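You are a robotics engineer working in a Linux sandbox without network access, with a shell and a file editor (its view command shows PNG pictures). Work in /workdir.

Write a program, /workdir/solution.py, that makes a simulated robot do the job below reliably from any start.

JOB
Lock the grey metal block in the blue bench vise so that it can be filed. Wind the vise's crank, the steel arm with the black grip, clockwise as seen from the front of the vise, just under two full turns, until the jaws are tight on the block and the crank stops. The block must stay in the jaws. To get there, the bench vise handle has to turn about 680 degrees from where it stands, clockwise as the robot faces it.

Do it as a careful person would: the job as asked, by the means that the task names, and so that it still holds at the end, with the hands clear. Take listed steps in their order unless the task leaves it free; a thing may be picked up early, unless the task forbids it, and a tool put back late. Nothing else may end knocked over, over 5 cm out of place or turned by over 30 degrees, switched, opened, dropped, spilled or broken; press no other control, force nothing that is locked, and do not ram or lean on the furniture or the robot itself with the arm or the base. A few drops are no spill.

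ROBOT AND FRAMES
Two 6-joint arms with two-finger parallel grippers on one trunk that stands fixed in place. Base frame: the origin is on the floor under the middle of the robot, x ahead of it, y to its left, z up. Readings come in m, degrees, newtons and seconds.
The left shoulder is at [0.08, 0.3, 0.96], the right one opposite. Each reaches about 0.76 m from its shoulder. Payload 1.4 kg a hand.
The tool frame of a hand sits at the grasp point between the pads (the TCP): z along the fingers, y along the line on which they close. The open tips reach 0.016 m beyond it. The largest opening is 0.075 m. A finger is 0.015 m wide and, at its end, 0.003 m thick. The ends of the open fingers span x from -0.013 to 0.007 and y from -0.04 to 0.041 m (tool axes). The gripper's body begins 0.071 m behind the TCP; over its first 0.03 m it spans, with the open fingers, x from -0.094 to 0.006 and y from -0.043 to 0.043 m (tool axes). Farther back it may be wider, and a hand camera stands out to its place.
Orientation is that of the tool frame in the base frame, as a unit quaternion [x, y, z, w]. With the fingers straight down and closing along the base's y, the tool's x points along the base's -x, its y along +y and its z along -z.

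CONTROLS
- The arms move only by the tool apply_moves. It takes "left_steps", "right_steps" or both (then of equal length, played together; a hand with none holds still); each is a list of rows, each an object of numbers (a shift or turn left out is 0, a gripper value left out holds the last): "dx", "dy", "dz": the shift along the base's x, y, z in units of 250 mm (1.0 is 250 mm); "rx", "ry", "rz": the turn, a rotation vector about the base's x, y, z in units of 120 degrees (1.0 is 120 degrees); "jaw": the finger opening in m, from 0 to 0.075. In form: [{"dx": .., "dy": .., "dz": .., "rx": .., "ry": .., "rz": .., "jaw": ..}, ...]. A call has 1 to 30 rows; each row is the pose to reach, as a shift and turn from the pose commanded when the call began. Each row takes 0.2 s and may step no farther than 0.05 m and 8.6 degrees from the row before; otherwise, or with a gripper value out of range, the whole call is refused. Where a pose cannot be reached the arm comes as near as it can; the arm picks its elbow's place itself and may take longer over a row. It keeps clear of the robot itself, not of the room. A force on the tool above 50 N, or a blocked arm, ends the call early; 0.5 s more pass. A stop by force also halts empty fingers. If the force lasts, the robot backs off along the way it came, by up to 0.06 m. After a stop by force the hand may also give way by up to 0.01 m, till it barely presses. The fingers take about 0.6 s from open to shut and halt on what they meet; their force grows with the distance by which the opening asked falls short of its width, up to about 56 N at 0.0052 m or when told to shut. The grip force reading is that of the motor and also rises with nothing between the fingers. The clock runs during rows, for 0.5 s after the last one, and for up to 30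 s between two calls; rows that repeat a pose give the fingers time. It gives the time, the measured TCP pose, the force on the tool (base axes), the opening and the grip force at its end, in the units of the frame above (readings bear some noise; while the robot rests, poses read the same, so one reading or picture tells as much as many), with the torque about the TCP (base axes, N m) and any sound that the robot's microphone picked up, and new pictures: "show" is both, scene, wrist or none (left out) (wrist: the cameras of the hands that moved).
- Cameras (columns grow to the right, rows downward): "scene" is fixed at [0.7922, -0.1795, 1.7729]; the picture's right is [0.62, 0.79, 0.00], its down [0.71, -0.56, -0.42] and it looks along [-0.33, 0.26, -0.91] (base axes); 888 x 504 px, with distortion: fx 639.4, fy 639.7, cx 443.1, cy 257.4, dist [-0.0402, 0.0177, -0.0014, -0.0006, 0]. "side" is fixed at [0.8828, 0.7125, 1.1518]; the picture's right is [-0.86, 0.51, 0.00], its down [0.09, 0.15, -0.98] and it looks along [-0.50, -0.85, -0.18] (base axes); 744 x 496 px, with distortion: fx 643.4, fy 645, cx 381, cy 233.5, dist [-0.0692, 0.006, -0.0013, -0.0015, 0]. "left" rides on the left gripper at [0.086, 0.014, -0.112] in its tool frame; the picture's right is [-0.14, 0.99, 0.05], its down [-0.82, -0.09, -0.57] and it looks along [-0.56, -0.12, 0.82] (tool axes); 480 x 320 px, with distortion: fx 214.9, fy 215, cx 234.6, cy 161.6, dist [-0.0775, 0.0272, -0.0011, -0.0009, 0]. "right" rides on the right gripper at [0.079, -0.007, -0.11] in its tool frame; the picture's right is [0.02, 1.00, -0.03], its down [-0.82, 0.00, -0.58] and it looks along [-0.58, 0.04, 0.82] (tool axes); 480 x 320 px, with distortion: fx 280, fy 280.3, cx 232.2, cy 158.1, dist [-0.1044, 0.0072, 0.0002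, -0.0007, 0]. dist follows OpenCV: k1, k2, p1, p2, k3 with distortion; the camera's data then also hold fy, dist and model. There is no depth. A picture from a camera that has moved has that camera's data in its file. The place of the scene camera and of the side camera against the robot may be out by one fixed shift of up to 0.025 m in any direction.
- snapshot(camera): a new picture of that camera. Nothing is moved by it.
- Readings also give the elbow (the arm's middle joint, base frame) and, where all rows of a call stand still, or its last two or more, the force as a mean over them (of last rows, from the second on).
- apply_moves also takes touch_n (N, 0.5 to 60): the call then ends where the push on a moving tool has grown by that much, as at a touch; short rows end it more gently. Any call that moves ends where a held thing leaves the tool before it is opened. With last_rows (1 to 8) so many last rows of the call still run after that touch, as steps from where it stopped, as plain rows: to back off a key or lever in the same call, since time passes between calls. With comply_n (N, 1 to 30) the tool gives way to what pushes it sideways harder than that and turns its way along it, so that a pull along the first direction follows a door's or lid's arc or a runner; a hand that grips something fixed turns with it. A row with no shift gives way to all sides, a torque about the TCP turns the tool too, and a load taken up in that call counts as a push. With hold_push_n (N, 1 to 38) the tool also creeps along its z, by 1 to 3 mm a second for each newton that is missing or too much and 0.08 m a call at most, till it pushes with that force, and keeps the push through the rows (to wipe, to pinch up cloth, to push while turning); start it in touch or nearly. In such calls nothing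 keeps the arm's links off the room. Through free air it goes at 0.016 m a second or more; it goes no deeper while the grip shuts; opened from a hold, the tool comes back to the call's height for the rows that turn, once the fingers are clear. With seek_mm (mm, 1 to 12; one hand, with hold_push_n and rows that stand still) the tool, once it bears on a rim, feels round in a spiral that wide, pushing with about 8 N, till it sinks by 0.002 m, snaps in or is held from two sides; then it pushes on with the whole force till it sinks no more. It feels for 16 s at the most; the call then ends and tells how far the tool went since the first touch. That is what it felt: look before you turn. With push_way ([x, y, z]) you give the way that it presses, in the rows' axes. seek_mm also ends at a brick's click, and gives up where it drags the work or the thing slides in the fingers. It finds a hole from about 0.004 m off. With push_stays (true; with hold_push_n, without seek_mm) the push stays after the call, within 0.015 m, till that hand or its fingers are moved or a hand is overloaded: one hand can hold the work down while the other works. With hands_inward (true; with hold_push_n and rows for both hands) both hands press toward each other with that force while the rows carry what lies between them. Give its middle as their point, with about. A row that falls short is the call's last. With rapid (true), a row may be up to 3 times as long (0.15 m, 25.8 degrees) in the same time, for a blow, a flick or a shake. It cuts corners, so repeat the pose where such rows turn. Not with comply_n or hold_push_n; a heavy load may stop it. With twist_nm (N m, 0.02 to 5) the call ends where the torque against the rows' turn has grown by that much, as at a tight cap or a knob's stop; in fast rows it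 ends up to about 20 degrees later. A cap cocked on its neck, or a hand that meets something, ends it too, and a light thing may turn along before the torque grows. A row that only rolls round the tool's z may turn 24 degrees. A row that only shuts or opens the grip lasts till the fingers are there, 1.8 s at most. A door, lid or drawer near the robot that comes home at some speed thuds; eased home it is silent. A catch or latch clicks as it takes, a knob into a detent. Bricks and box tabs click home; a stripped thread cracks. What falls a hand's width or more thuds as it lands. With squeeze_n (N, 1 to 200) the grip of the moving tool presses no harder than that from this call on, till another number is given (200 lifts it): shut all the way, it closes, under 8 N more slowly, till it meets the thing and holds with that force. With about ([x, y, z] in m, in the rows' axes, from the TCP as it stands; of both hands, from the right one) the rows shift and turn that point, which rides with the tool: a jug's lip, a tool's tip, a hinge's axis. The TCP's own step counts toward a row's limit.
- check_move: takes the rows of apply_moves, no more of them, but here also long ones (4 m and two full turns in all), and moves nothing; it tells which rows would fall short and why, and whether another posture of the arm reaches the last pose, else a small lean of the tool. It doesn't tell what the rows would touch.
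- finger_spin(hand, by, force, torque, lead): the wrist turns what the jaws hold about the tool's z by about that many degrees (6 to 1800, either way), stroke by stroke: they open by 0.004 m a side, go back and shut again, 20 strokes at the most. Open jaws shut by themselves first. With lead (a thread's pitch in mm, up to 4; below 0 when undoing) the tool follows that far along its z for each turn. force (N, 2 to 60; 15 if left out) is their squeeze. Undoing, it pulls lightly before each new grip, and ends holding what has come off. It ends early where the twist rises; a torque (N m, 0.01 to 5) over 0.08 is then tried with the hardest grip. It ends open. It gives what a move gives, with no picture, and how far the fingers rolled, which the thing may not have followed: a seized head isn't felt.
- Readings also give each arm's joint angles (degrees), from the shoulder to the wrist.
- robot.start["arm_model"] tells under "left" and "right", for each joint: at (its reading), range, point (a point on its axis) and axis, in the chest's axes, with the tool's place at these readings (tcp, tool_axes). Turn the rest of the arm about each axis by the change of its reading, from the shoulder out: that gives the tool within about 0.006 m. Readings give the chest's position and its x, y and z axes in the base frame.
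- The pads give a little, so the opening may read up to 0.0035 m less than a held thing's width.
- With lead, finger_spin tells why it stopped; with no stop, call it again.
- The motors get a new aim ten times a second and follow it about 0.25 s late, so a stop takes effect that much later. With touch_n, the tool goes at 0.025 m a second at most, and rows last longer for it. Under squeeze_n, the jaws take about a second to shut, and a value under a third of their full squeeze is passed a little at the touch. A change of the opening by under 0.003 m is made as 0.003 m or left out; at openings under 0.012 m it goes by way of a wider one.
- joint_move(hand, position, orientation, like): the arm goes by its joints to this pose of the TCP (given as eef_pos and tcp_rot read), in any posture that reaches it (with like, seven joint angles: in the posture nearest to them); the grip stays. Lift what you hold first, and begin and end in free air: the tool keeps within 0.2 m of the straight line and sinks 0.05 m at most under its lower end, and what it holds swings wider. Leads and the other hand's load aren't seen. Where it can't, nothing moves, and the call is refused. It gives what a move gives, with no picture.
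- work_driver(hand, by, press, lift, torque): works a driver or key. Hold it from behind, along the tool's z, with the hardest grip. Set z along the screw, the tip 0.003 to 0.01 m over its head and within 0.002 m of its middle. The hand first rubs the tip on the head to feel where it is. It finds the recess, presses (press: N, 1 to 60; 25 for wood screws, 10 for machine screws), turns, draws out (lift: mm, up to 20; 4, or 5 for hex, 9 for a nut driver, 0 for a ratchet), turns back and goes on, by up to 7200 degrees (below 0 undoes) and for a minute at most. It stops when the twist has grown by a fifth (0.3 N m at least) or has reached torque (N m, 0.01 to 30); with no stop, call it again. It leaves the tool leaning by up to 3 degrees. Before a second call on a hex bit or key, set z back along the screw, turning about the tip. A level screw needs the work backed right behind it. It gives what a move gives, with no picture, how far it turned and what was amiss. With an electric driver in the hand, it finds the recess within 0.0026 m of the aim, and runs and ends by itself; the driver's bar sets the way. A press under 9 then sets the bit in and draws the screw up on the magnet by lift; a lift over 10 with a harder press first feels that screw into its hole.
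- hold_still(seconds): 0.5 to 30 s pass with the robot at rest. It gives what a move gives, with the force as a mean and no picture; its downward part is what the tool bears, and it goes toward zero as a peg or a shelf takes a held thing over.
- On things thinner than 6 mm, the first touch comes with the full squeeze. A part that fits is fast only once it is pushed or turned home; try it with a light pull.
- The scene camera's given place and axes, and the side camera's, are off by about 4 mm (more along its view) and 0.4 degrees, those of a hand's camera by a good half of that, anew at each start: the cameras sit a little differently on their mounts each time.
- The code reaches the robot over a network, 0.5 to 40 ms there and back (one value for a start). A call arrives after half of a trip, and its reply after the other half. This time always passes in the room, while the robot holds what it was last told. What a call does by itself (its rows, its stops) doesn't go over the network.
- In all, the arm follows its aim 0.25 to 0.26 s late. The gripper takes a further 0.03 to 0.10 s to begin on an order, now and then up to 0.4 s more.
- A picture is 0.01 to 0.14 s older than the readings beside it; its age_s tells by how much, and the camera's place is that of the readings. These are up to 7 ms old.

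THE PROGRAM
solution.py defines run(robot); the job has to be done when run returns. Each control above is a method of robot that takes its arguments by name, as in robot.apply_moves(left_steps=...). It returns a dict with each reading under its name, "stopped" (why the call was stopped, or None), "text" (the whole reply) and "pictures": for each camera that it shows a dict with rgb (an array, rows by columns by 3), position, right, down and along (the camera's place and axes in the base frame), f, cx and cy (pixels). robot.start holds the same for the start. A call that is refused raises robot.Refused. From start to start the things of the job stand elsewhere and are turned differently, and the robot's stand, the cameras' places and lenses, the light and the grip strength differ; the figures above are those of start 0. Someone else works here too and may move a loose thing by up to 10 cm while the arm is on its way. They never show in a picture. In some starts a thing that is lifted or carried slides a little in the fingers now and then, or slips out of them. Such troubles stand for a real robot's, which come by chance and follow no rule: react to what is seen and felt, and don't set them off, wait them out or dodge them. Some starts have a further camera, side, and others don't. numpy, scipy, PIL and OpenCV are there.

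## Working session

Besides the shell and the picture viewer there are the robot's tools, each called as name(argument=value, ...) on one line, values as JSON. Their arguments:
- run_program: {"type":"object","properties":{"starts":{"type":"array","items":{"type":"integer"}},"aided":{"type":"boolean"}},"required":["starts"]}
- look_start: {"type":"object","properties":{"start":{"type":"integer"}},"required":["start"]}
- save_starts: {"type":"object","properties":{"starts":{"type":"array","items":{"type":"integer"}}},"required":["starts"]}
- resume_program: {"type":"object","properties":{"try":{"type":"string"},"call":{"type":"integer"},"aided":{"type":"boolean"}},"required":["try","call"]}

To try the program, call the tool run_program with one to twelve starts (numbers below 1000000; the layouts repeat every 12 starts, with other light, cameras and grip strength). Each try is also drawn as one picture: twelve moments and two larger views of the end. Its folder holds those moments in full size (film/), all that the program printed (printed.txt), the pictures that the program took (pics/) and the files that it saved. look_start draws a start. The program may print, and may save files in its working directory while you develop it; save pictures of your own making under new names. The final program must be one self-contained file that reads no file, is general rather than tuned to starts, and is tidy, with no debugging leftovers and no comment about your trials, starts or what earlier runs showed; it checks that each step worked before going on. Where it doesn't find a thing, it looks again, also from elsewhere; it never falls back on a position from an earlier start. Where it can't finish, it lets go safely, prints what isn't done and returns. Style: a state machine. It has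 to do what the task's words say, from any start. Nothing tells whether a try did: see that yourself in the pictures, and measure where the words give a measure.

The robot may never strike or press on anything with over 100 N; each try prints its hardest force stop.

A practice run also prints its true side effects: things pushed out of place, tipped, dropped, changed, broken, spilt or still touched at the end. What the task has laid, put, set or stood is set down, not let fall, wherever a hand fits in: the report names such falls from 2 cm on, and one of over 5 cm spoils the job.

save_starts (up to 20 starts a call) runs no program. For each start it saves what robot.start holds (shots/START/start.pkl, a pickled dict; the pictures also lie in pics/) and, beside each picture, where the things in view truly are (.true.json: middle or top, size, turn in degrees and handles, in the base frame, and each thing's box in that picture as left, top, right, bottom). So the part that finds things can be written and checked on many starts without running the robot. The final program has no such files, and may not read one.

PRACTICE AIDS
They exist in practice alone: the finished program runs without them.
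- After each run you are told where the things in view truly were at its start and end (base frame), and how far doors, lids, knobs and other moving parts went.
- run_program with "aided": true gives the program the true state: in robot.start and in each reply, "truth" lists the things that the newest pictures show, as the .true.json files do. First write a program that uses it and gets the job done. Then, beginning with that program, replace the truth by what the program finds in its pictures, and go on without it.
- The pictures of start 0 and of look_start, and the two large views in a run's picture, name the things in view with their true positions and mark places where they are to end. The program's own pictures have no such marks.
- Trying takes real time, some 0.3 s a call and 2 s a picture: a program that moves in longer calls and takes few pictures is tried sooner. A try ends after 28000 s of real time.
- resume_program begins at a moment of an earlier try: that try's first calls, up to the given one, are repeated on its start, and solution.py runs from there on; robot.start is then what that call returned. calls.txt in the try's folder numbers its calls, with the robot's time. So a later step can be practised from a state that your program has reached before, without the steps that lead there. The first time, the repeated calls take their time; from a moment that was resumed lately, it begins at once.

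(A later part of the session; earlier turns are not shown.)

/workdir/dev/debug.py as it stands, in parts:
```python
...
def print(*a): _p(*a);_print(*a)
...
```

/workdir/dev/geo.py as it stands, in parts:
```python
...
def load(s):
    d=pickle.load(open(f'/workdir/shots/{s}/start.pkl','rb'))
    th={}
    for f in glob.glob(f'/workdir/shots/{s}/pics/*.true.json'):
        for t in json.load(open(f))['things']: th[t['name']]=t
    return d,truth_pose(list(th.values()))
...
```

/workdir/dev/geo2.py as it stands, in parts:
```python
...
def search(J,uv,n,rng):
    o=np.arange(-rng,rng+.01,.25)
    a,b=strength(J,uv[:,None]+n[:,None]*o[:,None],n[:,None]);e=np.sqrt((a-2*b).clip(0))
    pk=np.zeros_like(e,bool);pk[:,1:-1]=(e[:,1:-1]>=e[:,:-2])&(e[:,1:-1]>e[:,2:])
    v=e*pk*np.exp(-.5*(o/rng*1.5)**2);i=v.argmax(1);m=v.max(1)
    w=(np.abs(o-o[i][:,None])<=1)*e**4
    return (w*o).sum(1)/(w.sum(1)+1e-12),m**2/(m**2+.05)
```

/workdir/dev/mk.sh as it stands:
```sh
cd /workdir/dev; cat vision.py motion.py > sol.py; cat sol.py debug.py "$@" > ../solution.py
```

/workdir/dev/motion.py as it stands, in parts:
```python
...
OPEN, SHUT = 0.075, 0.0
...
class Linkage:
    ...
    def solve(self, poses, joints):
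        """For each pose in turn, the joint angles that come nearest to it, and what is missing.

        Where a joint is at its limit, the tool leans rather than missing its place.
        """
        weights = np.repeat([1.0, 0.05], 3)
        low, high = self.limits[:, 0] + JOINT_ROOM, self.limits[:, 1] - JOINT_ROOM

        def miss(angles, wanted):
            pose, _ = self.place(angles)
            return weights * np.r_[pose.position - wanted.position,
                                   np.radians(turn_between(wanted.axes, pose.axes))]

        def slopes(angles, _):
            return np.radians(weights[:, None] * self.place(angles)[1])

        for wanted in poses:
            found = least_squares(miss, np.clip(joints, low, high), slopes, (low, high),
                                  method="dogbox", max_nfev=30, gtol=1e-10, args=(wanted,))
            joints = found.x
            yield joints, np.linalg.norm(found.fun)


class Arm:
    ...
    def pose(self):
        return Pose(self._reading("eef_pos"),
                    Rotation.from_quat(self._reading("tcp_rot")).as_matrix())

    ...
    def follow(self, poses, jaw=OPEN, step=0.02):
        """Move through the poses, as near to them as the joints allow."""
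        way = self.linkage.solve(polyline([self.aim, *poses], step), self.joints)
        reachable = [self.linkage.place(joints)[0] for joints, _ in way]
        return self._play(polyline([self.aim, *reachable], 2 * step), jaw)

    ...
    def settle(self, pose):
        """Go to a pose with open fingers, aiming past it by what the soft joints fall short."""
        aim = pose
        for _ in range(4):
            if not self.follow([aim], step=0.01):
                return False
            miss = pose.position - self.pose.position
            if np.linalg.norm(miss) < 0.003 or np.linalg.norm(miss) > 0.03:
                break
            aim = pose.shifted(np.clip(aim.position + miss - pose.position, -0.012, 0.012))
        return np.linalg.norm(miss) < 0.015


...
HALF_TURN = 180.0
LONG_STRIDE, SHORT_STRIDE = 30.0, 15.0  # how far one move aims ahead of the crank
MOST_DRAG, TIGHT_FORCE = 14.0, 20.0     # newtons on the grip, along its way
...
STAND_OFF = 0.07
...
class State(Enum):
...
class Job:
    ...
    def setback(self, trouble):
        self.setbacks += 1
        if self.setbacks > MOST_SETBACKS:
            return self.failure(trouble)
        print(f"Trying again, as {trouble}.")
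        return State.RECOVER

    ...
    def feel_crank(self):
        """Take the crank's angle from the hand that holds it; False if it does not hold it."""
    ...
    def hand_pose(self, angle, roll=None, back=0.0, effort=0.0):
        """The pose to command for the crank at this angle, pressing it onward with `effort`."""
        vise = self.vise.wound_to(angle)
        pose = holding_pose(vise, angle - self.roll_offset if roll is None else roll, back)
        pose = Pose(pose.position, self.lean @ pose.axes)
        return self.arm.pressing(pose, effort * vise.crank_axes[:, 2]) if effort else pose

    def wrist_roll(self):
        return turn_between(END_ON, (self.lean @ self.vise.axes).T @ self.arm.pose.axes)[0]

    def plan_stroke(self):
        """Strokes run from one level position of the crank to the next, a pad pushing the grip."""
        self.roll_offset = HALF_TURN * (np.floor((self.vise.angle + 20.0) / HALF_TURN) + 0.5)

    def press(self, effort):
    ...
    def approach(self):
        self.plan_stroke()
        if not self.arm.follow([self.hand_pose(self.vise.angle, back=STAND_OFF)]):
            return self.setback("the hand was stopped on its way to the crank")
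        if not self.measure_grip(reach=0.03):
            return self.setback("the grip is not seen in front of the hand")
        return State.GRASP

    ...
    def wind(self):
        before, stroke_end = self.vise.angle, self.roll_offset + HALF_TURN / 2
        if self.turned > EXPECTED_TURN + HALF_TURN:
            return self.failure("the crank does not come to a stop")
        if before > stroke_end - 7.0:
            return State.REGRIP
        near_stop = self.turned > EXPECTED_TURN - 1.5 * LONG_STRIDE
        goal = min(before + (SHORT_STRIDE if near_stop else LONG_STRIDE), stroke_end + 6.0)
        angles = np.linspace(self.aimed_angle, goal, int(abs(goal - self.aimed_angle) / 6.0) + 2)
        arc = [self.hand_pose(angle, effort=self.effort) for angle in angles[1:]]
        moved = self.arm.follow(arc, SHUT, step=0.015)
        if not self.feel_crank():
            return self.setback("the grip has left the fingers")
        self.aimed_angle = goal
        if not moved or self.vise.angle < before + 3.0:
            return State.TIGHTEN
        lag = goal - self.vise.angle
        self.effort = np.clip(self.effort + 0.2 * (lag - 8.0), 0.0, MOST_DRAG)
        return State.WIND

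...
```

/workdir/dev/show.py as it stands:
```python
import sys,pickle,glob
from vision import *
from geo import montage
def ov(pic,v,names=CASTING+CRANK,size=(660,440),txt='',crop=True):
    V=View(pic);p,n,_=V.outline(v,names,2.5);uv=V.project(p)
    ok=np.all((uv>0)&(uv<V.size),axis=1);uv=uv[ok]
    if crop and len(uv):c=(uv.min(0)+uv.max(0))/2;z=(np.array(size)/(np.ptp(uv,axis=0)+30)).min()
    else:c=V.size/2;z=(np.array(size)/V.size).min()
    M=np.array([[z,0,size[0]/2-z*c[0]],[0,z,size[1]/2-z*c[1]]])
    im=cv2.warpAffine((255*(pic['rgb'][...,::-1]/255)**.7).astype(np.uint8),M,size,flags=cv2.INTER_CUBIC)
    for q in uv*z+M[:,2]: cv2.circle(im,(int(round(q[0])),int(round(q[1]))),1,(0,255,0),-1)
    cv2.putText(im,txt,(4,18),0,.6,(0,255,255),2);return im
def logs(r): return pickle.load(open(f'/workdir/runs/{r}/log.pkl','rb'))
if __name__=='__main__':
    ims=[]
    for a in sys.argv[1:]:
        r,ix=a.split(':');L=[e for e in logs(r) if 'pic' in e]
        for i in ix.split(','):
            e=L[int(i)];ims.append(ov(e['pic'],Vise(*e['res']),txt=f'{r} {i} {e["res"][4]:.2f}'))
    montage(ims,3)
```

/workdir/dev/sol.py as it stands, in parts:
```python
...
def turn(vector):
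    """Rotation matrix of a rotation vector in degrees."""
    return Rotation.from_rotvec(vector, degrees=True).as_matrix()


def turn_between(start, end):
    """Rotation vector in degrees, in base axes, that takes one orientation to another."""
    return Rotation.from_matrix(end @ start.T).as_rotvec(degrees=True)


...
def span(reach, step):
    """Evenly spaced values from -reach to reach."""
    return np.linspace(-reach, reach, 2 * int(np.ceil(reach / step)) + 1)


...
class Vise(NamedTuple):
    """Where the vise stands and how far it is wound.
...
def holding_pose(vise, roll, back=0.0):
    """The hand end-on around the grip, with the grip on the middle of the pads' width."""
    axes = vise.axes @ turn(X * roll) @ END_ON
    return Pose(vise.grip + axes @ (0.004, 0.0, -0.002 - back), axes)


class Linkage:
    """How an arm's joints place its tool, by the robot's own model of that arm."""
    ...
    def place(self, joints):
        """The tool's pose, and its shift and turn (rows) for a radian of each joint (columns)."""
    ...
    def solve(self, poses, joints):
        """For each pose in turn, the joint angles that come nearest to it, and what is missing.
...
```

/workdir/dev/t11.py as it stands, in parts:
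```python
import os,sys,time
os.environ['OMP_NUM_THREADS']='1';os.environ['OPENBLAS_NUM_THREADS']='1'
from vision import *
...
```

```bash
cd /workdir; echo == 33; head -20 runs/018_start33/log.txt | cut -c1-200; echo == 35; head -22 runs/018_start35/log.txt | cut -c1-200; echo == 34; grep -v ' wind ' runs/018_start34/log.txt | cut -c1-200
```

```text
== 33
    find_vise [684.9 -52.8 949.8] 0.69
  0.0 survey    r ang 3.2 [] err [0. 0. 0.] rot [0. 0. 0.] F [ 0.3 -0.   0.4] op 75.0 eff 0.0 tilt [57.2 -2.9] O [684.9 -52.8 949.8]
  5.2 prepare   r ang 3.2 [] err [0. 0. 0.] rot [0. 0. 0.] F [ 0.3 -0.   0.4] op 75.0 eff 0.0 tilt [57.2 -2.9] O [684.9 -52.8 949.8]
    find_vise_near match 0.68 crank 0.74 dgrip [-11.5   3.9 -11.2] drot [-0.9  1.6  0.4] ang -1.0 in tool [  5.5  78.8 178.4]
 10.2 inspect   r ang -1.0 [] err [-1.  -2.1 -0.4] rot [-0.   0.5  0.3] F [-0.7 -1.6 -0.5] op 75.0 eff 0.0 tilt [43.3  5.9] O [677.7 -47.8 949.7]
    find_grip match 0.55 crank 0.46 dgrip [14.7 22.5 31. ] drot [-0.2 -1.9 -1.4] ang -1.0 in tool [-46.  -39.6  63.6]
Trying again, as the grip is not seen in front of the hand.
 15.0 approach  r ang -1.0 [] err [2.  0.2 5.5] rot [ 1.  -0.   0.3] F [-1.8 -0.3  2.2] op 75.0 eff 0.0 tilt [ 10.9 -16.3] O [677.7 -47.8 949.7]
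 15.0 recover   r ang -1.0 [] err [2.  0.2 5.5] rot [ 1.  -0.   0.3] F [-1.8 -0.3  2.2] op 75.0 eff 0.0 tilt [ 10.9 -16.3] O [677.7 -47.8 949.7]
    find_vise_near match 0.66 crank 0.73 dgrip [ 2.1  0.3 -0.7] drot [-0.6  0.2  0.1] ang -0.1 in tool [-39.7  94.5 143.8]
 19.6 inspect   r ang -0.1 [] err [ -2.3  -2.6 -14.1] rot [-2.1  1.1  0.3] F [-1.1 -0.8 -3.7] op 75.0 eff 0.0 tilt [34.8 -1.4] O [680.3 -47.3 949.1]
    find_grip match 0.66 crank 0.71 dgrip [14.1 10.  -1.7] drot [-0.2 -1.  -1.9] ang -0.1 in tool [-17.1   5.8  85.3]
 24.2 approach  r ang -0.1 [] err [-0.5 -1.1  4.8] rot [ 0.5  0.  -0.4] F [-4.1 -4.6  1.9] op 75.0 eff 0.0 tilt [ 0.  -0.4] O [694.5 -37.4 948.2]
    find_grip match 0.78 crank 0.66 dgrip [-4.5 -1.2  1.4] drot [-0.  -1.5 -2.7] ang -0.1 in tool [-2.4 -2.7 -2.8]
 29.9 grasp     r ang -1.3 [] err [-1.5  0.1  6.3] rot [ 0.7 -0.3 -0.2] F [-6.9 -6.6  1.5] op 21.7 eff 0.0 tilt [-0.3 -0.2] O [689.9 -38.6 949.4]
 31.8 wind      r ang 24.9 [] err [ 2.6  2.6 -5.6] rot [-1.5  0.1  1.2] F [ 7.1  7.2 -4.1] op 21.7 eff 0.0 tilt [0.2 1.2] O [ 53.1 -25.9 139.4 -63.1]
 33.4 wind      r ang 52.6 [] err [ 2.4  2.9 -3.5] rot [-0.3  0.2  1.3] F [10.7  6.6 -8.8] op 21.7 eff 0.0 tilt [0.2 1.3] O [ 65.4 -26.9 137.  -36.3]
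 34.9 wind      r ang 80.6 [] err [ 2.7  2.8 -3. ] rot [0.  0.4 1. ] F [ 3.9  0.8 -3.3] op 21.7 eff 0.0 tilt [0.4 1. ] O [ 80.4 -30.5 133.1  -8.6]
 36.4 wind      r ang 108.5 [] err [ 2.9  3.3 -3.1] rot [-0.3  0.3  0.9] F [ 7.7 -0.9 -5.8] op 21.7 eff 0.0 tilt [0.3 0.9] O [ 95.2 -37.1 128.   19.1]
 37.9 wind      r ang 136.8 [] err [ 3.4  3.7 -2.7] rot [-0.5  0.3  0.8] F [ 6.1 -2.1 -3.9] op 21.7 eff 0.0 tilt [0.3 0.8] O [107.6 -46.9 122.7  46.9]
== 35
    find_vise [682.6 -45.  943.4] 0.68
  0.0 survey    r ang 2.0 [] err [0. 0. 0.] rot [0. 0. 0.] F [0.1 0.  0.2] op 75.0 eff 0.0 tilt [57.3 -1.6] O [682.6 -45.  943.4]
  5.2 prepare   r ang 2.0 [] err [0. 0. 0.] rot [0. 0. 0.] F [0.1 0.  0.2] op 75.0 eff 0.0 tilt [57.3 -1.6] O [682.6 -45.  943.4]
    find_vise_near match 0.62 crank 0.62 dgrip [-18.5  17.3  13.8] drot [ 1.2 -0.4  0.3] ang -1.1 in tool [ -4.3  96.7 156. ]
 10.1 inspect   r ang -1.1 [] err [-1.5 -2.9  0.2] rot [-0.2  0.5  0.1] F [ 0.2 -0.9  1. ] op 75.0 eff 0.0 tilt [45.   5.3] O [663.9 -30.7 959.5]
    find_grip match 0.85 crank 0.75 dgrip [2.1 1.7 0.5] drot [ 0.1 -0.8 -0.8] ang -1.1 in tool [-25.8  -7.3  65.9]
 15.0 approach  r ang -1.1 [] err [ 2.4 -1.8  5.7] rot [0.8 0.  0. ] F [-0.6  0.1  1. ] op 75.0 eff 0.0 tilt [ 11.3 -16.4] O [666. -29. 960.]
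    find_grip match 0.80 crank 0.70 dgrip [ 0.4 -0.   1.3] drot [-0.3 -0.4 -2.3] ang -1.1 in tool [-4.8 -3.2  2.1]
 22.9 grasp     r ang -6.4 [] err [-2.4  3.2 -2.1] rot [-1.5  1.1  0.1] F [0.9 0.9 1. ] op 22.4 eff 0.0 tilt [ -2.2 -12.4] O [666.3 -29.  961.2]
 24.8 wind      r ang 19.7 [] err [-2.3 -3.2 -5.6] rot [-0.3 -0.5 -0.8] F [-3.8 -5.2  1.3] op 21.8 eff 0.0 tilt [  2.2 -13.1] O [ 20.4   6.7 154.5 -53.2]
 26.6 wind      r ang 40.1 [] err [ -0.2  -1.8 -14.3] rot [1.2 0.5 0.5] F [ 5.2  5.4 -5.8] op 21.6 eff 0.3 tilt [0.5 0.5] O [ 69.9 -31.7 140.  -38.2]
 27.9 wind      r ang 62.7 [] err [ -0.1  -1.4 -13.2] rot [2.1 0.7 0.6] F [  9.4   4.6 -10.6] op 21.6 eff 0.2 tilt [0.3 0.5] O [ 79.6 -33.  137.3 -17.3]
 29.2 wind      r ang 86.4 [] err [  0.5  -0.5 -10.6] rot [3.  0.7 0.8] F [ 5.4  1.3 -8. ] op 21.6 eff 0.0 tilt [0.4 0.8] O [ 91.6 -37.  133.2   5.8]
 30.5 wind      r ang 110.2 [] err [ 1.   1.5 -9.4] rot [2.4 0.5 0.6] F [ 10.5  -3.4 -10. ] op 21.6 eff 0.0 tilt [0.5 0.7] O [103.2 -42.7 128.5  29.2]
 31.8 wind      r ang 133.4 [] err [  0.7   2.4 -10.1] rot [1.8 0.7 0.5] F [ 5.1 -1.9 -5.6] op 21.6 eff 0.0 tilt [0.7 0.5] O [113.1 -51.4 124.   52.3]
 33.2 wind      r ang 155.5 [] err [  0.9   3.6 -11.8] rot [0.6 0.8 0.3] F [ 2.9 -1.4 -3. ] op 21.6 eff 0.0 tilt [0.8 0.3] O [119.6 -61.4 120.8  74.6]
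 34.6 wind      r ang 177.7 [] err [  0.4   4.  -11.7] rot [1.7 0.8 1. ] F [-4.   2.7 -3. ] op 21.6 eff 0.0 tilt [0.8 1.1] O [121.5 -71.9 121.1  97.7]
 34.6 wind      r ang 177.7 [] err [  0.4   4.  -11.7] rot [1.7 0.8 1. ] F [-4.   2.7 -3. ] op 21.6 eff 0.0 tilt [0.8 1.1] O [121.5 -71.9 121.1  97.7]
 36.9 open_hand r ang 177.5 [] err [-0.4 -0.3 -3.6] rot [ 0.1 -0.   0.1] F [-1.6  0.7 -2.3] op 74.4 eff 0.0 tilt [0.7 1.2] O [669.3 -29.3 961.2]
 42.6 regrip    r ang 177.5 [] err [-0.9  2.  -0.9] rot [ 0.1 -0.2  0.1] F [-2.8  2.6 -1.2] op 74.4 eff 0.0 tilt [-0.2  0.1] O [669.3 -29.3 961.2]
    find_grip match 0.78 crank 0.78 dgrip [-4.   0.5 -1.4] drot [0.2 0.3 0.2] ang 177.5 in tool [-6.2  2.2 -1.3]
 45.5 grasp     r ang 177.1 [] err [-0.6  1.8 -0.6] rot [ 0.  -0.3  0.1] F [-1.6  2.5 -1.6] op 21.8 eff 0.0 tilt [-0.3  0.1] O [665.3 -28.7 961.2]
== 34
    find_vise [640.3 -89.3 934.8] 0.75
  0.0 survey    r ang -0.8 [] err [0. 0. 0.] rot [0. 0. 0.] F [-0.4 -0.3  0.1] op 74.9 eff 0.0 tilt [57.3  0.5] O [640.3 -89.3 934.8]
  4.6 prepare   r ang -0.8 [] err [0. 0. 0.] rot [0. 0. 0.] F [-0.4 -0.3  0.1] op 74.9 eff 0.0 tilt [57.3  0.5] O [640.3 -89.3 934.8]
    find_vise_near match 0.68 crank 0.77 dgrip [  8.9 -34.3  -5.4] drot [-2.9  1.6  1. ] ang 0.0 in tool [-33.4  55.  185.7]
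  8.9 inspect   r ang 0.0 [] err [-0.3 -0.5  2.8] rot [0.6 0.1 0.3] F [-6.4 -4.9 -4.3] op 74.9 eff 0.0 tilt [47.9  0.2] O [ 653.9 -118.8  934.4]
    find_grip match 0.77 crank 0.79 dgrip [15.7 12.8  6.5] drot [ 0.   1.4 -1.7] ang 0.0 in tool [-15.2  -3.2  86.8]
 13.8 approach  r ang 0.0 [] err [-0.2  2.5  3.5] rot [ 0.7 -0.4 -0.1] F [-3.1 -1.   2.7] op 74.9 eff 0.0 tilt [-0.4 -0.1] O [ 669.6 -106.7  941.9]
    find_grip match 0.80 crank 0.79 dgrip [-2.9  3.5 -0.1] drot [-0.1 -0.6 -4.8] ang 0.0 in tool [-7.2 -0.8 -0.6]
 19.7 grasp     r ang -2.3 [] err [-1.1 -0.1  1.8] rot [-0.   0.1  0.1] F [-3.3 -0.9  1.5] op 21.8 eff 0.0 tilt [0.1 0.1] O [ 666.8 -103.1  942. ]
 33.1 open_hand r ang 184.3 [] err [ 0.2  0.7 -3.1] rot [0.2 0.2 0.2] F [-0.1  1.2 -2.2] op 74.9 eff 0.0 tilt [-0.3  2.1] O [ 669.9 -103.3  942. ]
 38.9 regrip    r ang 184.3 [] err [-1.8  1.2 -0.2] rot [ 0.  -0.3  0.1] F [-3.1  1.6 -2.9] op 74.9 eff 0.0 tilt [-0.3  0.1] O [ 669.9 -103.3  942. ]
    find_grip match 0.84 crank 0.84 dgrip [-0.7  0.8 10.1] drot [-0.2  0.6 -5. ] ang 184.3 in tool [-6.1 -9.7  2.7]
    find_grip match 0.80 crank 0.80 dgrip [-2.  -1.4 -0.5] drot [ 0.   0.3 -1.7] ang 177.9 in tool [-2.8 -0.3  0. ]
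 44.0 grasp     r ang 180.2 [] err [-0.5  1.4  9.2] rot [-0.3 -0.9  0.1] F [ 1.2 -0.9 -0.7] op 21.6 eff 0.0 tilt [-0.9  0.1] O [ 666.9 -104.2  942. ]
 59.4 press11   r ang 353.1 [] err [  14.6   16.9 -136.8] rot [-14.9  18.9   0.9] F [-2.6 -3.3 -9.6] op 21.8 eff 6.1 tilt [-1.  0.] O [102.7 -61.5 127.8 103.9]
 61.4 press16   r ang 367.0 [] err [  30.8    5.6 -173.3] rot [-19.5  24.5  -1.8] F [  1.6  -2.5 -16.2] op 22.6 eff 6.1 tilt [-4.6 -0.8] O [103.4 -64.9 128.3 114.8]
 61.4 tighten   r ang 391.7 [] err [  30.8  -67.2 -159.9] rot [-19.5  21.5 -11.8] F [  1.6  -9.  -13.7] op 22.6 eff 14.0 tilt [-4.5  1.1] O [ 670.4 -104.5  942. ]
 66.4 open_hand r ang 388.1 [] err [ 0.  -4.5 -5.3] rot [-0.6  0.7 -0.2] F [ 0.4 -2.  -0.8] op 74.9 eff 14.0 tilt [-3.9  0.6] O [ 670.4 -104.5  942. ]
 72.2 regrip    r ang 388.1 [] err [ 0.6 -2.   3.6] rot [ 0.3 -0.1 -0.1] F [-3.2 -1.8  3.1] op 74.9 eff 14.0 tilt [-0.1 -0.1] O [ 670.4 -104.5  942. ]
    find_grip match 0.85 crank 0.67 dgrip [-1.3 -7.1 10. ] drot [ 0.2  0.3 -1.3] ang 388.1 in tool [ -1.2 -12.5   1. ]
    find_grip match 0.85 crank 0.75 dgrip [ 1.3 -4.2 -1.1] drot [ 0.4  0.5 -1.8] ang 396.0 in tool [ 0.4 -0.1  4.4]
    find_grip match 0.82 crank 0.72 dgrip [1.9 1.5 0.9] drot [ 0.   1.4 -4.1] ang 396.9 in tool [-4.   0.   4.4]
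 80.5 grasp     r ang 396.2 [] err [-1.   2.3 -1. ] rot [-0.2  0.4  0.5] F [ 1.6  0.6 -0.1] op 21.6 eff 14.0 tilt [0.4 0.4] O [ 672.5 -107.6  939.8]
 93.2 open_hand r ang 556.4 [] err [ 0.1  0.5 -3.6] rot [-0.3  0.2  0.1] F [-1.9 -0.1 -3.1] op 74.6 eff 0.0 tilt [-2.   1.6] O [ 675.1 -107.8  939.8]
 99.0 regrip    r ang 556.4 [] err [-0.8  1.5 -2.9] rot [ 0.2 -0.1  0.4] F [-4.5  1.9 -3.9] op 74.6 eff 0.0 tilt [-0.1  0.4] O [ 675.1 -107.8  939.8]
    find_grip match 0.83 crank 0.83 dgrip [-0.6  1.7  9.3] drot [-0.3  1.3 -5.3] ang 556.4 in tool [-8.3 -9.5  0.9]
    find_grip match 0.78 crank 0.78 dgrip [-2.4 -1.5 -0.6] drot [ 0.2  0.1 -1.9] ang 550.7 in tool [-2.2  2.3 -0.6]
104.8 grasp     r ang 551.9 [] err [0.8 3.2 7.3] rot [-0.1 -1.1  0.1] F [ 5.   0.3 -0.9] op 21.6 eff 0.0 tilt [-1.1  0.1] O [ 672.1 -106.1  940.1]
117.2 press9    r ang 663.8 [] err [ 12.3  46.4 -96.1] rot [-12.1  15.1   5. ] F [ 3.3 -1.5 -3.7] op 21.3 eff 4.1 tilt [1.  0.2] O [104.1 -66.1 126.9  48.5]
118.9 press14   r ang 668.2 [] err [  29.    66.8 -141.9] rot [-17.1  23.4   6.1] F [ 5.7 -1.4 -7.2] op 21.6 eff 4.1 tilt [0.3 0. ] O [103.8 -66.5 126.4  54.2]
    !! apply_moves ['stopped in row 6 (right hand): the arm was blocked (hand on something outside); the commanded pose is now the measured one']
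121.1 press19   r ang 674.5 [] err [0. 0. 0.] rot [0. 0. 0.] F [-4.1 -2.9 -2.9] op 21.6 eff 4.1 tilt [2.3 1.2] O [103.5 -62.1 126.9  59.2]
121.1 tighten   r ang 675.1 [] err [0. 0. 0.] rot [0. 0. 0.] F [-4.1 -2.9 -2.9] op 21.6 eff 4.1 tilt [2.3 1.2] O [ 674.1 -106.3  940.1]
123.4 open_hand r ang 675.0 [] err [ 0.2 -2.6  2.2] rot [ 1.6 -1.3 -0.4] F [ 1.4 -0.2 -0.9] op 74.9 eff 4.1 tilt [0.9 0.9] O [ 674.1 -106.3  940.1]
125.1 let_go    r ang 675.0 [] err [-0.1  0.8 -0.3] rot [ 1.3 -1.5 -0. ] F [ 5.   4.9 -1.6] op 74.9 eff 4.1 tilt [0.8 1.2] O [ 674.1 -106.3  940.1]
    find_vise_near match 0.68 crank 0.76 dgrip [-20.6  -5.4   7.9] drot [ 0.  -0.1  1. ] ang 679.0 in tool [ 29.6  45.4 213.7]
The crank stands at its stop, after 679 degrees.
128.6 check_crank r ang 679.0 [] err [-1.5 -2.5  3.7] rot [ 0.5 -0.2 -0.3] F [-5.9 -1.1 -5.3] op 74.9 eff 4.1 tilt [36.3 30.8] O [ 653.1 -117.6  942.4]
    find_vise [652.5 -90.6 932.4] 0.73
Done: the block is locked in the jaws.
134.4 check_block r ang 679.0 [] err [ 3.1 -0.1  3.2] rot [-0.2 -0.3 -0.6] F [-4.3  0.   0.4] op 74.9 eff 4.1 tilt [43.5 37.2] O [ 653.1 -117.6  942.4]
```

View /workdir/runs/018_start35/film.png

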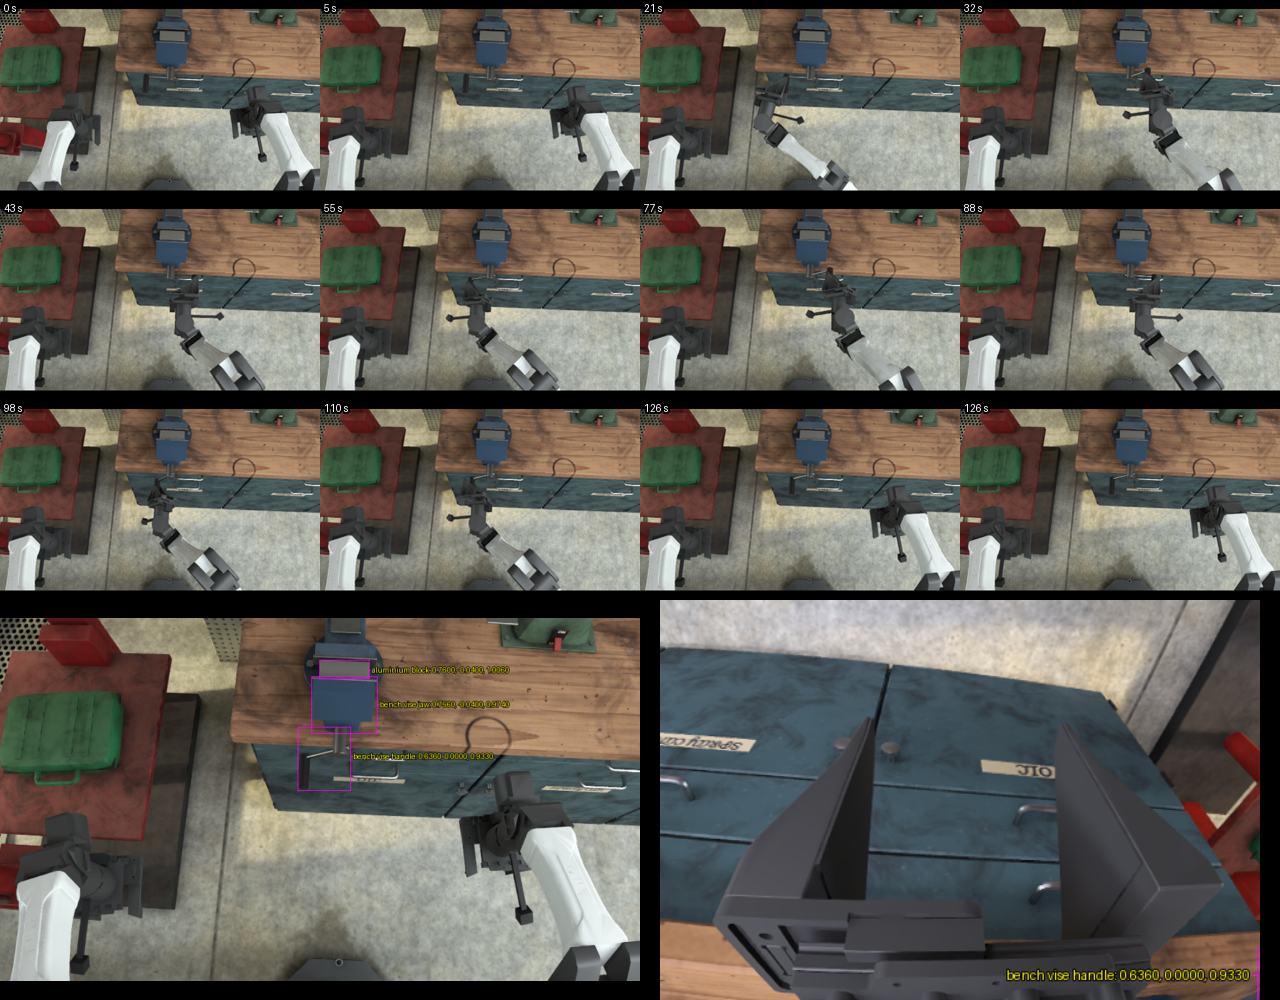

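```bash
cd /workdir/dev && cat > t15.py <<'E'
import os
os.environ['OMP_NUM_THREADS']='1';os.environ['OPENBLAS_NUM_THREADS']='1'
from sol import *
from show import logs
from geo import load
np.set_printoptions(suppress=True,precision=1,linewidth=200)
L=logs('018_start35');st=L[0]['start']
K=Linkage(st,'right');print(K.limits.T,K.rest)
for e in [e for e in L if e['kind']=='state'][2:8]:print(e['name'],e['q'],e['pose'][0]*1000)
for el in range(-10,60,5):
    q=np.array([0,60,el,0,130,0.]);print(el,'%.5f'%np.linalg.det(K.place(q)[1]),end=' | ')
print()
for s in range(12):
    d,(P,yaw,_)=load(s);v=Vise(P,turn(Z*np.degrees(yaw)))
    for h in('right','left'):
        K=Linkage(d,h)
        c=[holding_pose(v._replace(angle=m+r),r) for m,rs in((90.,span(90.,15)),(270.,-span(90.,15))) for r in rs]
        R=[next(K.solve([p],np.array([0,45,90,-45,90,0.]))) for p in c];Q=np.array([r[0] for r in R])
        print(s,h[0],'wrist y %4.0f'%((P-.3*v.axes[:,0])[1]*1000),'miss %.1f'%(max(r[1] for r in R)*1000),Q.min(0),Q.max(0))
E
python3 t15.py
```

```text
[[-148.  -88.    2.  -88.    2. -118.]
 [ 173.  118.  175.   88.  178.  118.]] [-0.3 26.7 93.3 59.7 89.7 -0.2]
inspect [ 35.3  48.9  16.   81.8 110.3  34.6] [ 500.9  -29.6 1072.7]
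approach [ 53.9  82.1  11.2  36.6 163.  -51.7] [538.9  69.8 963.9]
grasp [  48.6   94.    13.   -26.5  156.2 -100.3] [606.8  63.3 951.7]
wind [ 47.8  77.4  20.4   6.7 154.5 -53.2] [606.7  57.5 989.8]
wind [ 45.   51.5  69.9 -31.7 140.  -38.2] [ 606.    41.2 1014.7]
wind [ 42.2  42.5  79.6 -33.  137.3 -17.3] [ 604.5   16.2 1035.7]
-10 0.00934 | -5 0.00780 | 0 0.00600 | 5 0.00398 | 10 0.00176 | 15 -0.00060 | 20 -0.00307 | 25 -0.00559 | 30 -0.00810 | 35 -0.01057 | 40 -0.01293 | 45 -0.01515 | 50 -0.01716 | 55 -0.01894 | 
0 r wrist y   31 miss 0.0 [ 29.8  29.3  54.  -70.5 119.  -90. ] [ 52.9  71.8 119.4 -31.  142.1  90. ]
0 l wrist y   31 miss 0.0 [ 21.6  22.9  77.7 -75.1 112.4 -90. ] [ 48.5  60.4 127.7 -39.  139.3  90. ]
1 r wrist y  -93 miss 0.8 [ 14.    5.3 105.5 -85.  111.  -90. ] [ 46.4  45.8 149.1 -45.  143.3  90. ]
1 l wrist y  -93 miss 0.0 [ 40.9  30.   36.7 -67.4 124.  -90. ] [ 62.   79.  117.1 -23.  145.1  90. ]
2 r wrist y   11 miss 0.0 [ 27.2  26.   61.3 -73.6 121.2 -90. ] [ 50.4  68.3 124.9 -33.8 144.4  90. ]
2 l wrist y   11 miss 0.0 [ 24.4  26.4  72.  -71.9 110.4 -90. ] [ 51.   63.1 121.9 -36.8 137.   90. ]
3 r wrist y  -94 miss 0.0 [ 11.8  14.7  93.8 -79.2 107.9 -90. ] [ 42.1  51.4 136.3 -41.7 138.3  90. ]
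3 l wrist y  -94 miss 5.3 [ 36.8  36.9  13.8 -61.3 120.7 -90. ] [ 57.   90.1 105.5  -8.3 139.3  90. ]
4 r wrist y  -23 miss 0.0 [ 25.8  16.3  87.9 -77.2 112.1 -90. ] [ 54.2  54.1 135.1 -40.3 140.5  90. ]
4 l wrist y  -23 miss 0.0 [ 32.6  18.8  71.1 -76.4 126.4 -90. ] [ 55.1  62.2 134.  -35.8 148.9  90. ]
5 r wrist y  -13 miss 0.0 [ 23.9  24.1  69.  -76.1 120.  -90. ] [ 48.   64.9 128.3 -37.2 144.1  90. ]
5 l wrist y  -13 miss 0.0 [ 27.3  30.3  62.6 -69.6 111.2 -90. ] [ 52.8  68.  116.7 -34.1 136.6  90. ]
6 r wrist y   11 miss 0.0 [ 27.6  24.9  64.9 -72.1 118.7 -90. ] [ 51.7  65.7 124.8 -33.8 142.7  90. ]
6 l wrist y   11 miss 0.0 [ 24.9  23.6  73.2 -72.7 113.8 -90. ] [ 50.9  61.7 125.8 -36.2 139.8  90. ]
7 r wrist y  -56 miss 0.0 [ 19.9  13.   94.6 -80.3 110.2 -90. ] [ 50.   50.8 139.  -42.  140.3  90. ]
7 l wrist y  -56 miss 0.0 [ 35.9  25.1  54.3 -71.4 125.6 -90. ] [ 57.4  70.3 124.7 -29.6 147.1  90. ]
8 r wrist y  -58 miss 0.0 [ 16.9  22.1  81.1 -76.2 110.9 -90. ] [ 44.5  59.1 128.8 -40.4 138.5  90. ]
8 l wrist y  -58 miss 0.0 [ 32.   35.5  26.4 -65.4 117.9 -90. ] [ 54.2  85.4 109.6 -20.8 140.2  90. ]
9 r wrist y   -9 miss 0.0 [ 22.8  27.4  57.8 -70.4 119.  -90. ] [ 46.2  69.2 121.2 -31.3 142.4  90. ]
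9 l wrist y   -9 miss 0.0 [ 25.2  33.1  54.8 -64.5 109.  -90. ] [ 50.4  70.7 110.3 -29.3 134.2  90. ]
10 r wrist y  -82 miss 0.0 [ 13.5  18.1  90.3 -79.5 108.6 -90. ] [ 43.1  54.8 134.  -43.3 138.2  90. ]
10 l wrist y  -82 miss 3.1 [ 35.4  37.   12.  -64.3 120.3 -90. ] [ 56.2  92.3 107.5 -12.1 140.5  90. ]
11 r wrist y   -0 miss 0.0 [ 24.7  25.9  59.5 -71.3 120.6 -90. ] [ 47.9  68.2 123.4 -31.8 143.7  90. ]
11 l wrist y   -0 miss 0.0 [ 24.9  29.8  63.2 -66.7 109.1 -90. ] [ 50.8  66.4 115.1 -32.1 135.   90. ]
```

```bash
cd /workdir/dev && python3 - <<'E'
import re
s=open('motion.py').read()
def rep(a,b):
    global s
    assert s.count(a)==1,(s.count(a),a)
    s=s.replace(a,b)
s=re.sub(r'JOINT_ROOM = np.*\n','''# Kept from each joint's lower and upper limit. The elbow stays bent, so that it cannot flip over.
JOINT_ROOM = np.array([(3, -3), (3, -3), (28, -10), (3, -3), (10, -10), (3, -3)], float)
''',s)
rep("low, high = self.limits[:, 0] + JOINT_ROOM, self.limits[:, 1] - JOINT_ROOM","low, high = (self.limits + JOINT_ROOM).T")
rep('''        return np.linalg.norm(miss) < 0.015
''','''        askew = turn_between(pose.axes, self.pose.axes)
        return np.linalg.norm(miss) < 0.015 and np.linalg.norm(askew) < 10.0
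''')
rep('''        if not self.arm.follow([self.hand_pose(self.vise.angle, back=STAND_OFF)]):
            return self.setback("the hand was stopped on its way to the crank")
''','''        if not self.arm.settle(self.hand_pose(self.vise.angle, back=STAND_OFF)):
            return self.setback("the hand did not get in front of the grip")
''')
rep('''        self.roll_offset = HALF_TURN * (np.floor((self.vise.angle + 20.0) / HALF_TURN) + 0.5)
''','''        self.roll_offset = HALF_TURN * ((self.vise.angle + EARLY_REGRIP) // HALF_TURN + 0.5)

    def stride(self, goal):
        """Lead the held grip along its circle; False if the arm is stopped.

        The roll is counted from how the grip lies in the fingers, so that it leads as the TCP does.
        """
        slip = np.clip(self.wrist_roll() + self.roll_offset - self.vise.angle, -10.0, 10.0)
        angles = np.linspace(self.aimed_angle, goal, int(abs(goal - self.aimed_angle) / 6.0) + 2)
        self.aimed_angle = goal
        arc = [self.hand_pose(angle, angle - self.roll_offset + slip, effort=self.effort)
               for angle in angles[1:]]
        return self.arm.follow(arc, SHUT, step=0.015)
''')
rep('''        angles = np.linspace(self.aimed_angle, goal, int(abs(goal - self.aimed_angle) / 6.0) + 2)
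        arc = [self.hand_pose(angle, effort=self.effort) for angle in angles[1:]]
        moved = self.arm.follow(arc, SHUT, step=0.015)
        if not self.feel_crank():
            return self.setback("the grip has left the fingers")
        self.aimed_angle = goal
        if not moved or self.vise.angle < before + 3.0:
            return State.TIGHTEN
''','''        moved = self.stride(goal)
        if not self.feel_crank():
            return self.setback("the grip has left the fingers")
        if not moved or self.vise.angle < before + 3.0:
            return State.REGRIP if before > stroke_end - SHORT_STRIDE else State.TIGHTEN
''')
rep('''LONG_STRIDE, SHORT''','''EARLY_REGRIP = 20.0                     # how far ahead of its place a stroke may begin
LONG_STRIDE, SHORT''')
open('motion.py','w').write(s)
E
sh mk.sh; python3 -c "import sol"; awk 'length>100' sol.py
cat > t16.py <<'E'
import sys,re
from sol import *
from show import logs
np.set_printoptions(suppress=True,precision=0,linewidth=200)
for r in sys.argv[1:]:
    L=logs(r);S=[e for e in L if e['kind']=='state'];T=open(f'/workdir/runs/{r}/log.txt').read().split('\n')
    tilt=max(np.hypot(*map(float,re.search(r'tilt \[(.*?)\]',t)[1].split())) for t in T if re.search(r' (wind|grasp|approach) ',t))
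    W=[e for e in S if e['name']=='wind'];G=[e for e in L if e['kind']=='find_grip']
    d=[np.linalg.norm(Vise(*e['res']).grip-Vise(*e['guess']).grip)*1000 for e in G]
    print(r,W[0]['hand'][0],'winds',len(W),'tighten at',[int(e['ang']) for e in S if e['name']=='press'],'blk' if any('blocked' in t for t in T) else '','tilt %.1f'%tilt,'eff %.1f'%max(float(re.search(r'eff (\S+)',t)[1]) for t in T if ' wind ' in t),'q6 %.0f'%max(abs(e['q'][5]) for e in W),'grip',np.array(d),'min %.2f'%min(e['res'][4] for e in G),'vise',[round(e['res'][4],2) for e in L if e['kind'].startswith('find_vise')])
E
python3 t16.py 018_start{24..35}
```

```text
018_start24 l winds 34 tighten at [672, 673, 677, 680, 682]  tilt 3.3 eff 0.9 q6 96 grip [18.  4.  2.  8.  7.  8.  5.] min 0.75 vise [0.66, 0.7, 0.71, 0.64]
018_start25 r winds 33 tighten at [354, 363, 379, 670, 674, 679, 682] blk tilt 5.4 eff 14.0 q6 117 grip [14.  4.  7.  6.  6.] min 0.76 vise [0.68, 0.64, 0.61, 0.64]
018_start26 l winds 31 tighten at [686, 686, 687, 688, 690]  tilt 2.7 eff 0.6 q6 91 grip [22.  4.  1.  8.  3.  6.  4.  0.  8.  3.] min 0.76 vise [0.75, 0.68, 0.73, 0.74]
018_start27 r winds 31 tighten at [681, 683, 686, 689] blk tilt 3.0 eff 1.3 q6 102 grip [13. 10.  1.  8.  1.  7.  7.] min 0.81 vise [0.67, 0.69, 0.69, 0.64]
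018_start28 r winds 34 tighten at [680, 682, 684, 687] blk tilt 4.0 eff 2.6 q6 103 grip [23. 12.  2.  7.  6.  5.] min 0.81 vise [0.73, 0.68, 0.68, 0.75]
018_start29 r winds 32 tighten at [675, 677, 680, 683] blk tilt 2.6 eff 0.2 q6 99 grip [20.  9.  2.  3.  4.  4.  2.] min 0.81 vise [0.68, 0.7, 0.71, 0.67]
018_start30 l winds 30 tighten at [681, 681, 683, 685, 687]  tilt 3.0 eff 0.7 q6 97 grip [18. 11.  1.  5.  5.  4.] min 0.75 vise [0.73, 0.69, 0.67, 0.71]
018_start31 r winds 30 tighten at [679, 680, 681, 683] blk tilt 3.4 eff 0.0 q6 97 grip [25. 11.  1.  4.  3.  3.] min 0.79 vise [0.69, 0.67, 0.68, 0.69]
018_start32 r winds 30 tighten at [681, 684, 687, 691] blk tilt 2.6 eff 0.3 q6 100 grip [ 9. 10.  2. 12.  1. 13.  3. 12.  1.] min 0.77 vise [0.7, 0.65, 0.68, 0.68]
018_start33 r winds 33 tighten at [675, 677, 680, 683] blk tilt 19.6 eff 0.2 q6 94 grip [41. 17.  5.  4.  4.  2.] min 0.55 vise [0.69, 0.68, 0.66, 0.66, 0.66]
018_start34 r winds 34 tighten at [353, 367, 663, 668, 674] blk tilt 5.2 eff 14.0 q6 115 grip [21.  5. 10.  3. 12.  5.  3.  9.  3.] min 0.77 vise [0.75, 0.68, 0.68, 0.73]
018_start35 r winds 34 tighten at [677, 679, 683, 686] blk tilt 19.9 eff 0.6 q6 98 grip [3. 1. 4. 3. 3.] min 0.78 vise [0.68, 0.62, 0.29, 0.6, 0.63]
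```

run_program(starts=[33,34,35,22,13,21])

```text
start 33: the program ran to its end; ended at 119 s after 74 calls; force stops 0; side effects: none; picture: runs/019_start33/film.png
truly, at the start (base frame, m): bench vise handle middle [0.639, 0.0, 0.954], turned to -180.0 degrees (shut -4620.0, open 2880.0); aluminium block middle [0.769, -0.051, 1.004], turned -96.0 degrees; bench vise jaw middle [0.757, -0.05, 0.972], slid to -0.003 (shut -0.077, open 0.048)
truly, at the end (base frame, m): bench vise handle middle [0.649, -0.009, 0.931], turned to 501.3 degrees (shut -4620.0, open 2880.0); aluminium block middle [0.772, -0.052, 1.004], turned -96.0 degrees
truly, parts that move: bench vise handle turns from -4620 (shut) to 2880 (open) degrees: -180 at the start, -180 to 501.3 on the way, 501.3 at the end; bench vise jaw slides from -77 (shut) to 48 (open) mm: -3 at the start, -3 to 8.4 on the way, 8.4 at the end; machine bench spark plug drawer slides from 0 (shut) to 368 (open) mm: 0 at the start, 0 to 0 on the way, 0 at the end; machine bench socket drawer slides from 0 (shut) to 368 (open) mm: 0 at the start, 0 to 0 on the way, 0 at the end
The crank stands at its stop, after 683 degrees.
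Done: the block is locked in the jaws.

start 34: the program ran to its end; ended at 129 s after 84 calls; force stops 0; side effects: none; picture: runs/019_start34/film.png
truly, at the start (base frame, m): bench vise handle middle [0.609, -0.069, 0.946], turned to -180.0 degrees (shut -4620.0, open 2880.0); aluminium block middle [0.74, -0.117, 0.996], turned -95.0 degrees; bench vise jaw middle [0.728, -0.116, 0.964], slid to -0.003 (shut -0.077, open 0.048)
truly, at the end (base frame, m): bench vise handle middle [0.62, -0.078, 0.922], turned to 500.8 degrees (shut -4620.0, open 2880.0); aluminium block middle [0.744, -0.117, 0.996], turned -95.0 degrees; bench vise jaw middle [0.74, -0.117, 0.964], slid to 0.0083 (shut -0.077, open 0.048); lift table release knob middle [0.415, 0.672, 0.574], turned to 0.0 degrees (shut 0.0, open 90.0)
truly, parts that move: bench vise handle turns from -4620 (shut) to 2880 (open) degrees: -180 at the start, -180 to 500.8 on the way, 500.8 at the end; bench vise jaw slides from -77 (shut) to 48 (open) mm: -3 at the start, -3 to 8.3 on the way, 8.3 at the end; lift table release knob turns from 0 (shut) to 90 (open) degrees: 0 at the start, 0 to 0 on the way, 0 at the end; machine bench spark plug drawer slides from 0 (shut) to 368 (open) mm: 0 at the start, 0 to 0 on the way, 0 at the end; machine bench socket drawer slides from 0 (shut) to 368 (open) mm: 0 at the start, 0 to 0 on the way, 0 at the end
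The crank stands at its stop, after 680 degrees.
Done: the block is locked in the jaws.

start 35: the program ran to its end; ended at 125 s after 78 calls; force stops 0; side effects: none; picture: runs/019_start35/film.png
truly, at the start (base frame, m): bench vise handle middle [0.626, 0.01, 0.956], turned to -180.0 degrees (shut -4620.0, open 2880.0); aluminium block middle [0.757, -0.04, 1.006], turned -96.0 degrees; bench vise jaw middle [0.745, -0.039, 0.974], slid to -0.003 (shut -0.077, open 0.048)
truly, at the end (base frame, m): bench vise handle middle [0.636, 0.0, 0.933], turned to 501.3 degrees (shut -4620.0, open 2880.0); aluminium block middle [0.76, -0.04, 1.006], turned -96.0 degrees; bench vise jaw middle [0.756, -0.04, 0.974], slid to 0.0084 (shut -0.077, open 0.048)
truly, parts that move: bench vise handle turns from -4620 (shut) to 2880 (open) degrees: -180 at the start, -181.7 to 501.3 on the way, 501.3 at the end; bench vise jaw slides from -77 (shut) to 48 (open) mm: -3 at the start, -3 to 8.4 on the way, 8.4 at the end; machine bench spark plug drawer slides from 0 (shut) to 368 (open) mm: 0 at the start, 0 to 0 on the way, 0 at the end; machine bench socket drawer slides from 0 (shut) to 368 (open) mm: 0 at the start, 0 to 0 on the way, 0 at the end
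The crank stands at its stop, after 682 degrees.
Done: the block is locked in the jaws.

start 22: the program ran to its end; ended at 122 s after 79 calls; force stops 0; side effects: none; picture: runs/019_start22/film.png
truly, at the start (base frame, m): bench vise handle middle [0.609, -0.069, 0.946], turned to -180.0 degrees (shut -4620.0, open 2880.0); aluminium block middle [0.74, -0.117, 0.996], turned -95.0 degrees; bench vise jaw middle [0.728, -0.116, 0.964], slid to -0.003 (shut -0.077, open 0.048)
truly, at the end (base frame, m): bench vise handle middle [0.62, -0.078, 0.923], turned to 501.2 degrees (shut -4620.0, open 2880.0); aluminium block middle [0.744, -0.117, 0.996], turned -95.0 degrees; bench vise jaw middle [0.74, -0.117, 0.964], slid to 0.0084 (shut -0.077, open 0.048); lift table release knob middle [0.415, 0.672, 0.574], turned to 0.0 degrees (shut 0.0, open 90.0)
truly, parts that move: bench vise handle turns from -4620 (shut) to 2880 (open) degrees: -180 at the start, -180 to 501.2 on the way, 501.2 at the end; bench vise jaw slides from -77 (shut) to 48 (open) mm: -3 at the start, -3 to 8.4 on the way, 8.4 at the end; lift table release knob turns from 0 (shut) to 90 (open) degrees: 0 at the start, 0 to 0 on the way, 0 at the end; machine bench spark plug drawer slides from 0 (shut) to 368 (open) mm: 0 at the start, 0 to 0 on the way, 0 at the end; machine bench socket drawer slides from 0 (shut) to 368 (open) mm: 0 at the start, 0 to 0 on the way, 0 at the end
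The crank stands at its stop, after 681 degrees.
Done: the block is locked in the jaws.

start 13: the program ran to its end; ended at 117 s after 73 calls; force stops 0; side effects: none; picture: runs/019_start13/film.png
truly, at the start (base frame, m): bench vise handle middle [0.555, -0.088, 0.958], turned to -180.0 degrees (shut -4620.0, open 2880.0); aluminium block middle [0.685, -0.14, 1.008], turned -97.0 degrees; bench vise jaw middle [0.673, -0.139, 0.977], slid to -0.003 (shut -0.077, open 0.048)
truly, at the end (base frame, m): bench vise handle middle [0.565, -0.097, 0.935], turned to 501.2 degrees (shut -4620.0, open 2880.0); aluminium block middle [0.688, -0.14, 1.008], turned -97.0 degrees; bench vise jaw middle [0.684, -0.14, 0.977], slid to 0.0084 (shut -0.077, open 0.048); lift table release knob middle [0.384, 0.659, 0.586], turned to 0.0 degrees (shut 0.0, open 90.0)
truly, parts that move: bench vise handle turns from -4620 (shut) to 2880 (open) degrees: -180 at the start, -180 to 501.2 on the way, 501.2 at the end; bench vise jaw slides from -77 (shut) to 48 (open) mm: -3 at the start, -3 to 8.4 on the way, 8.4 at the end; lift table release knob turns from 0 (shut) to 90 (open) degrees: 0 at the start, 0 to 0 on the way, 0 at the end; machine bench spark plug drawer slides from 0 (shut) to 368 (open) mm: 0 at the start, 0 to 0 on the way, 0 at the end; machine bench socket drawer slides from 0 (shut) to 368 (open) mm: 0 at the start, 0 to 0 on the way, 0 at the end
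The crank stands at its stop, after 681 degrees.
Done: the block is locked in the jaws.

start 21: the program ran to its end; ended at 122 s after 75 calls; force stops 0; side effects: none; picture: runs/019_start21/film.png
truly, at the start (base frame, m): bench vise handle middle [0.639, 0.0, 0.954], turned to -180.0 degrees (shut -4620.0, open 2880.0); aluminium block middle [0.769, -0.051, 1.004], turned -96.0 degrees; bench vise jaw middle [0.757, -0.05, 0.972], slid to -0.003 (shut -0.077, open 0.048)
truly, at the end (base frame, m): bench vise handle middle [0.649, -0.009, 0.931], turned to 501.3 degrees (shut -4620.0, open 2880.0); aluminium block middle [0.772, -0.052, 1.004], turned -96.0 degrees
truly, parts that move: bench vise handle turns from -4620 (shut) to 2880 (open) degrees: -180 at the start, -180 to 501.3 on the way, 501.3 at the end; bench vise jaw slides from -77 (shut) to 48 (open) mm: -3 at the start, -3 to 8.4 on the way, 8.4 at the end; machine bench spark plug drawer slides from 0 (shut) to 368 (open) mm: 0 at the start, 0 to 0 on the way, 0 at the end; machine bench socket drawer slides from 0 (shut) to 368 (open) mm: 0 at the start, 0 to 0 on the way, 0 at the end; bench grinder stone wheel turns from 0 (shut) to 360 (open) degrees: 0 at the start, 0 to 0 on the way, 0 at the end
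The crank stands at its stop, after 684 degrees.
Done: the block is locked in the jaws.
```

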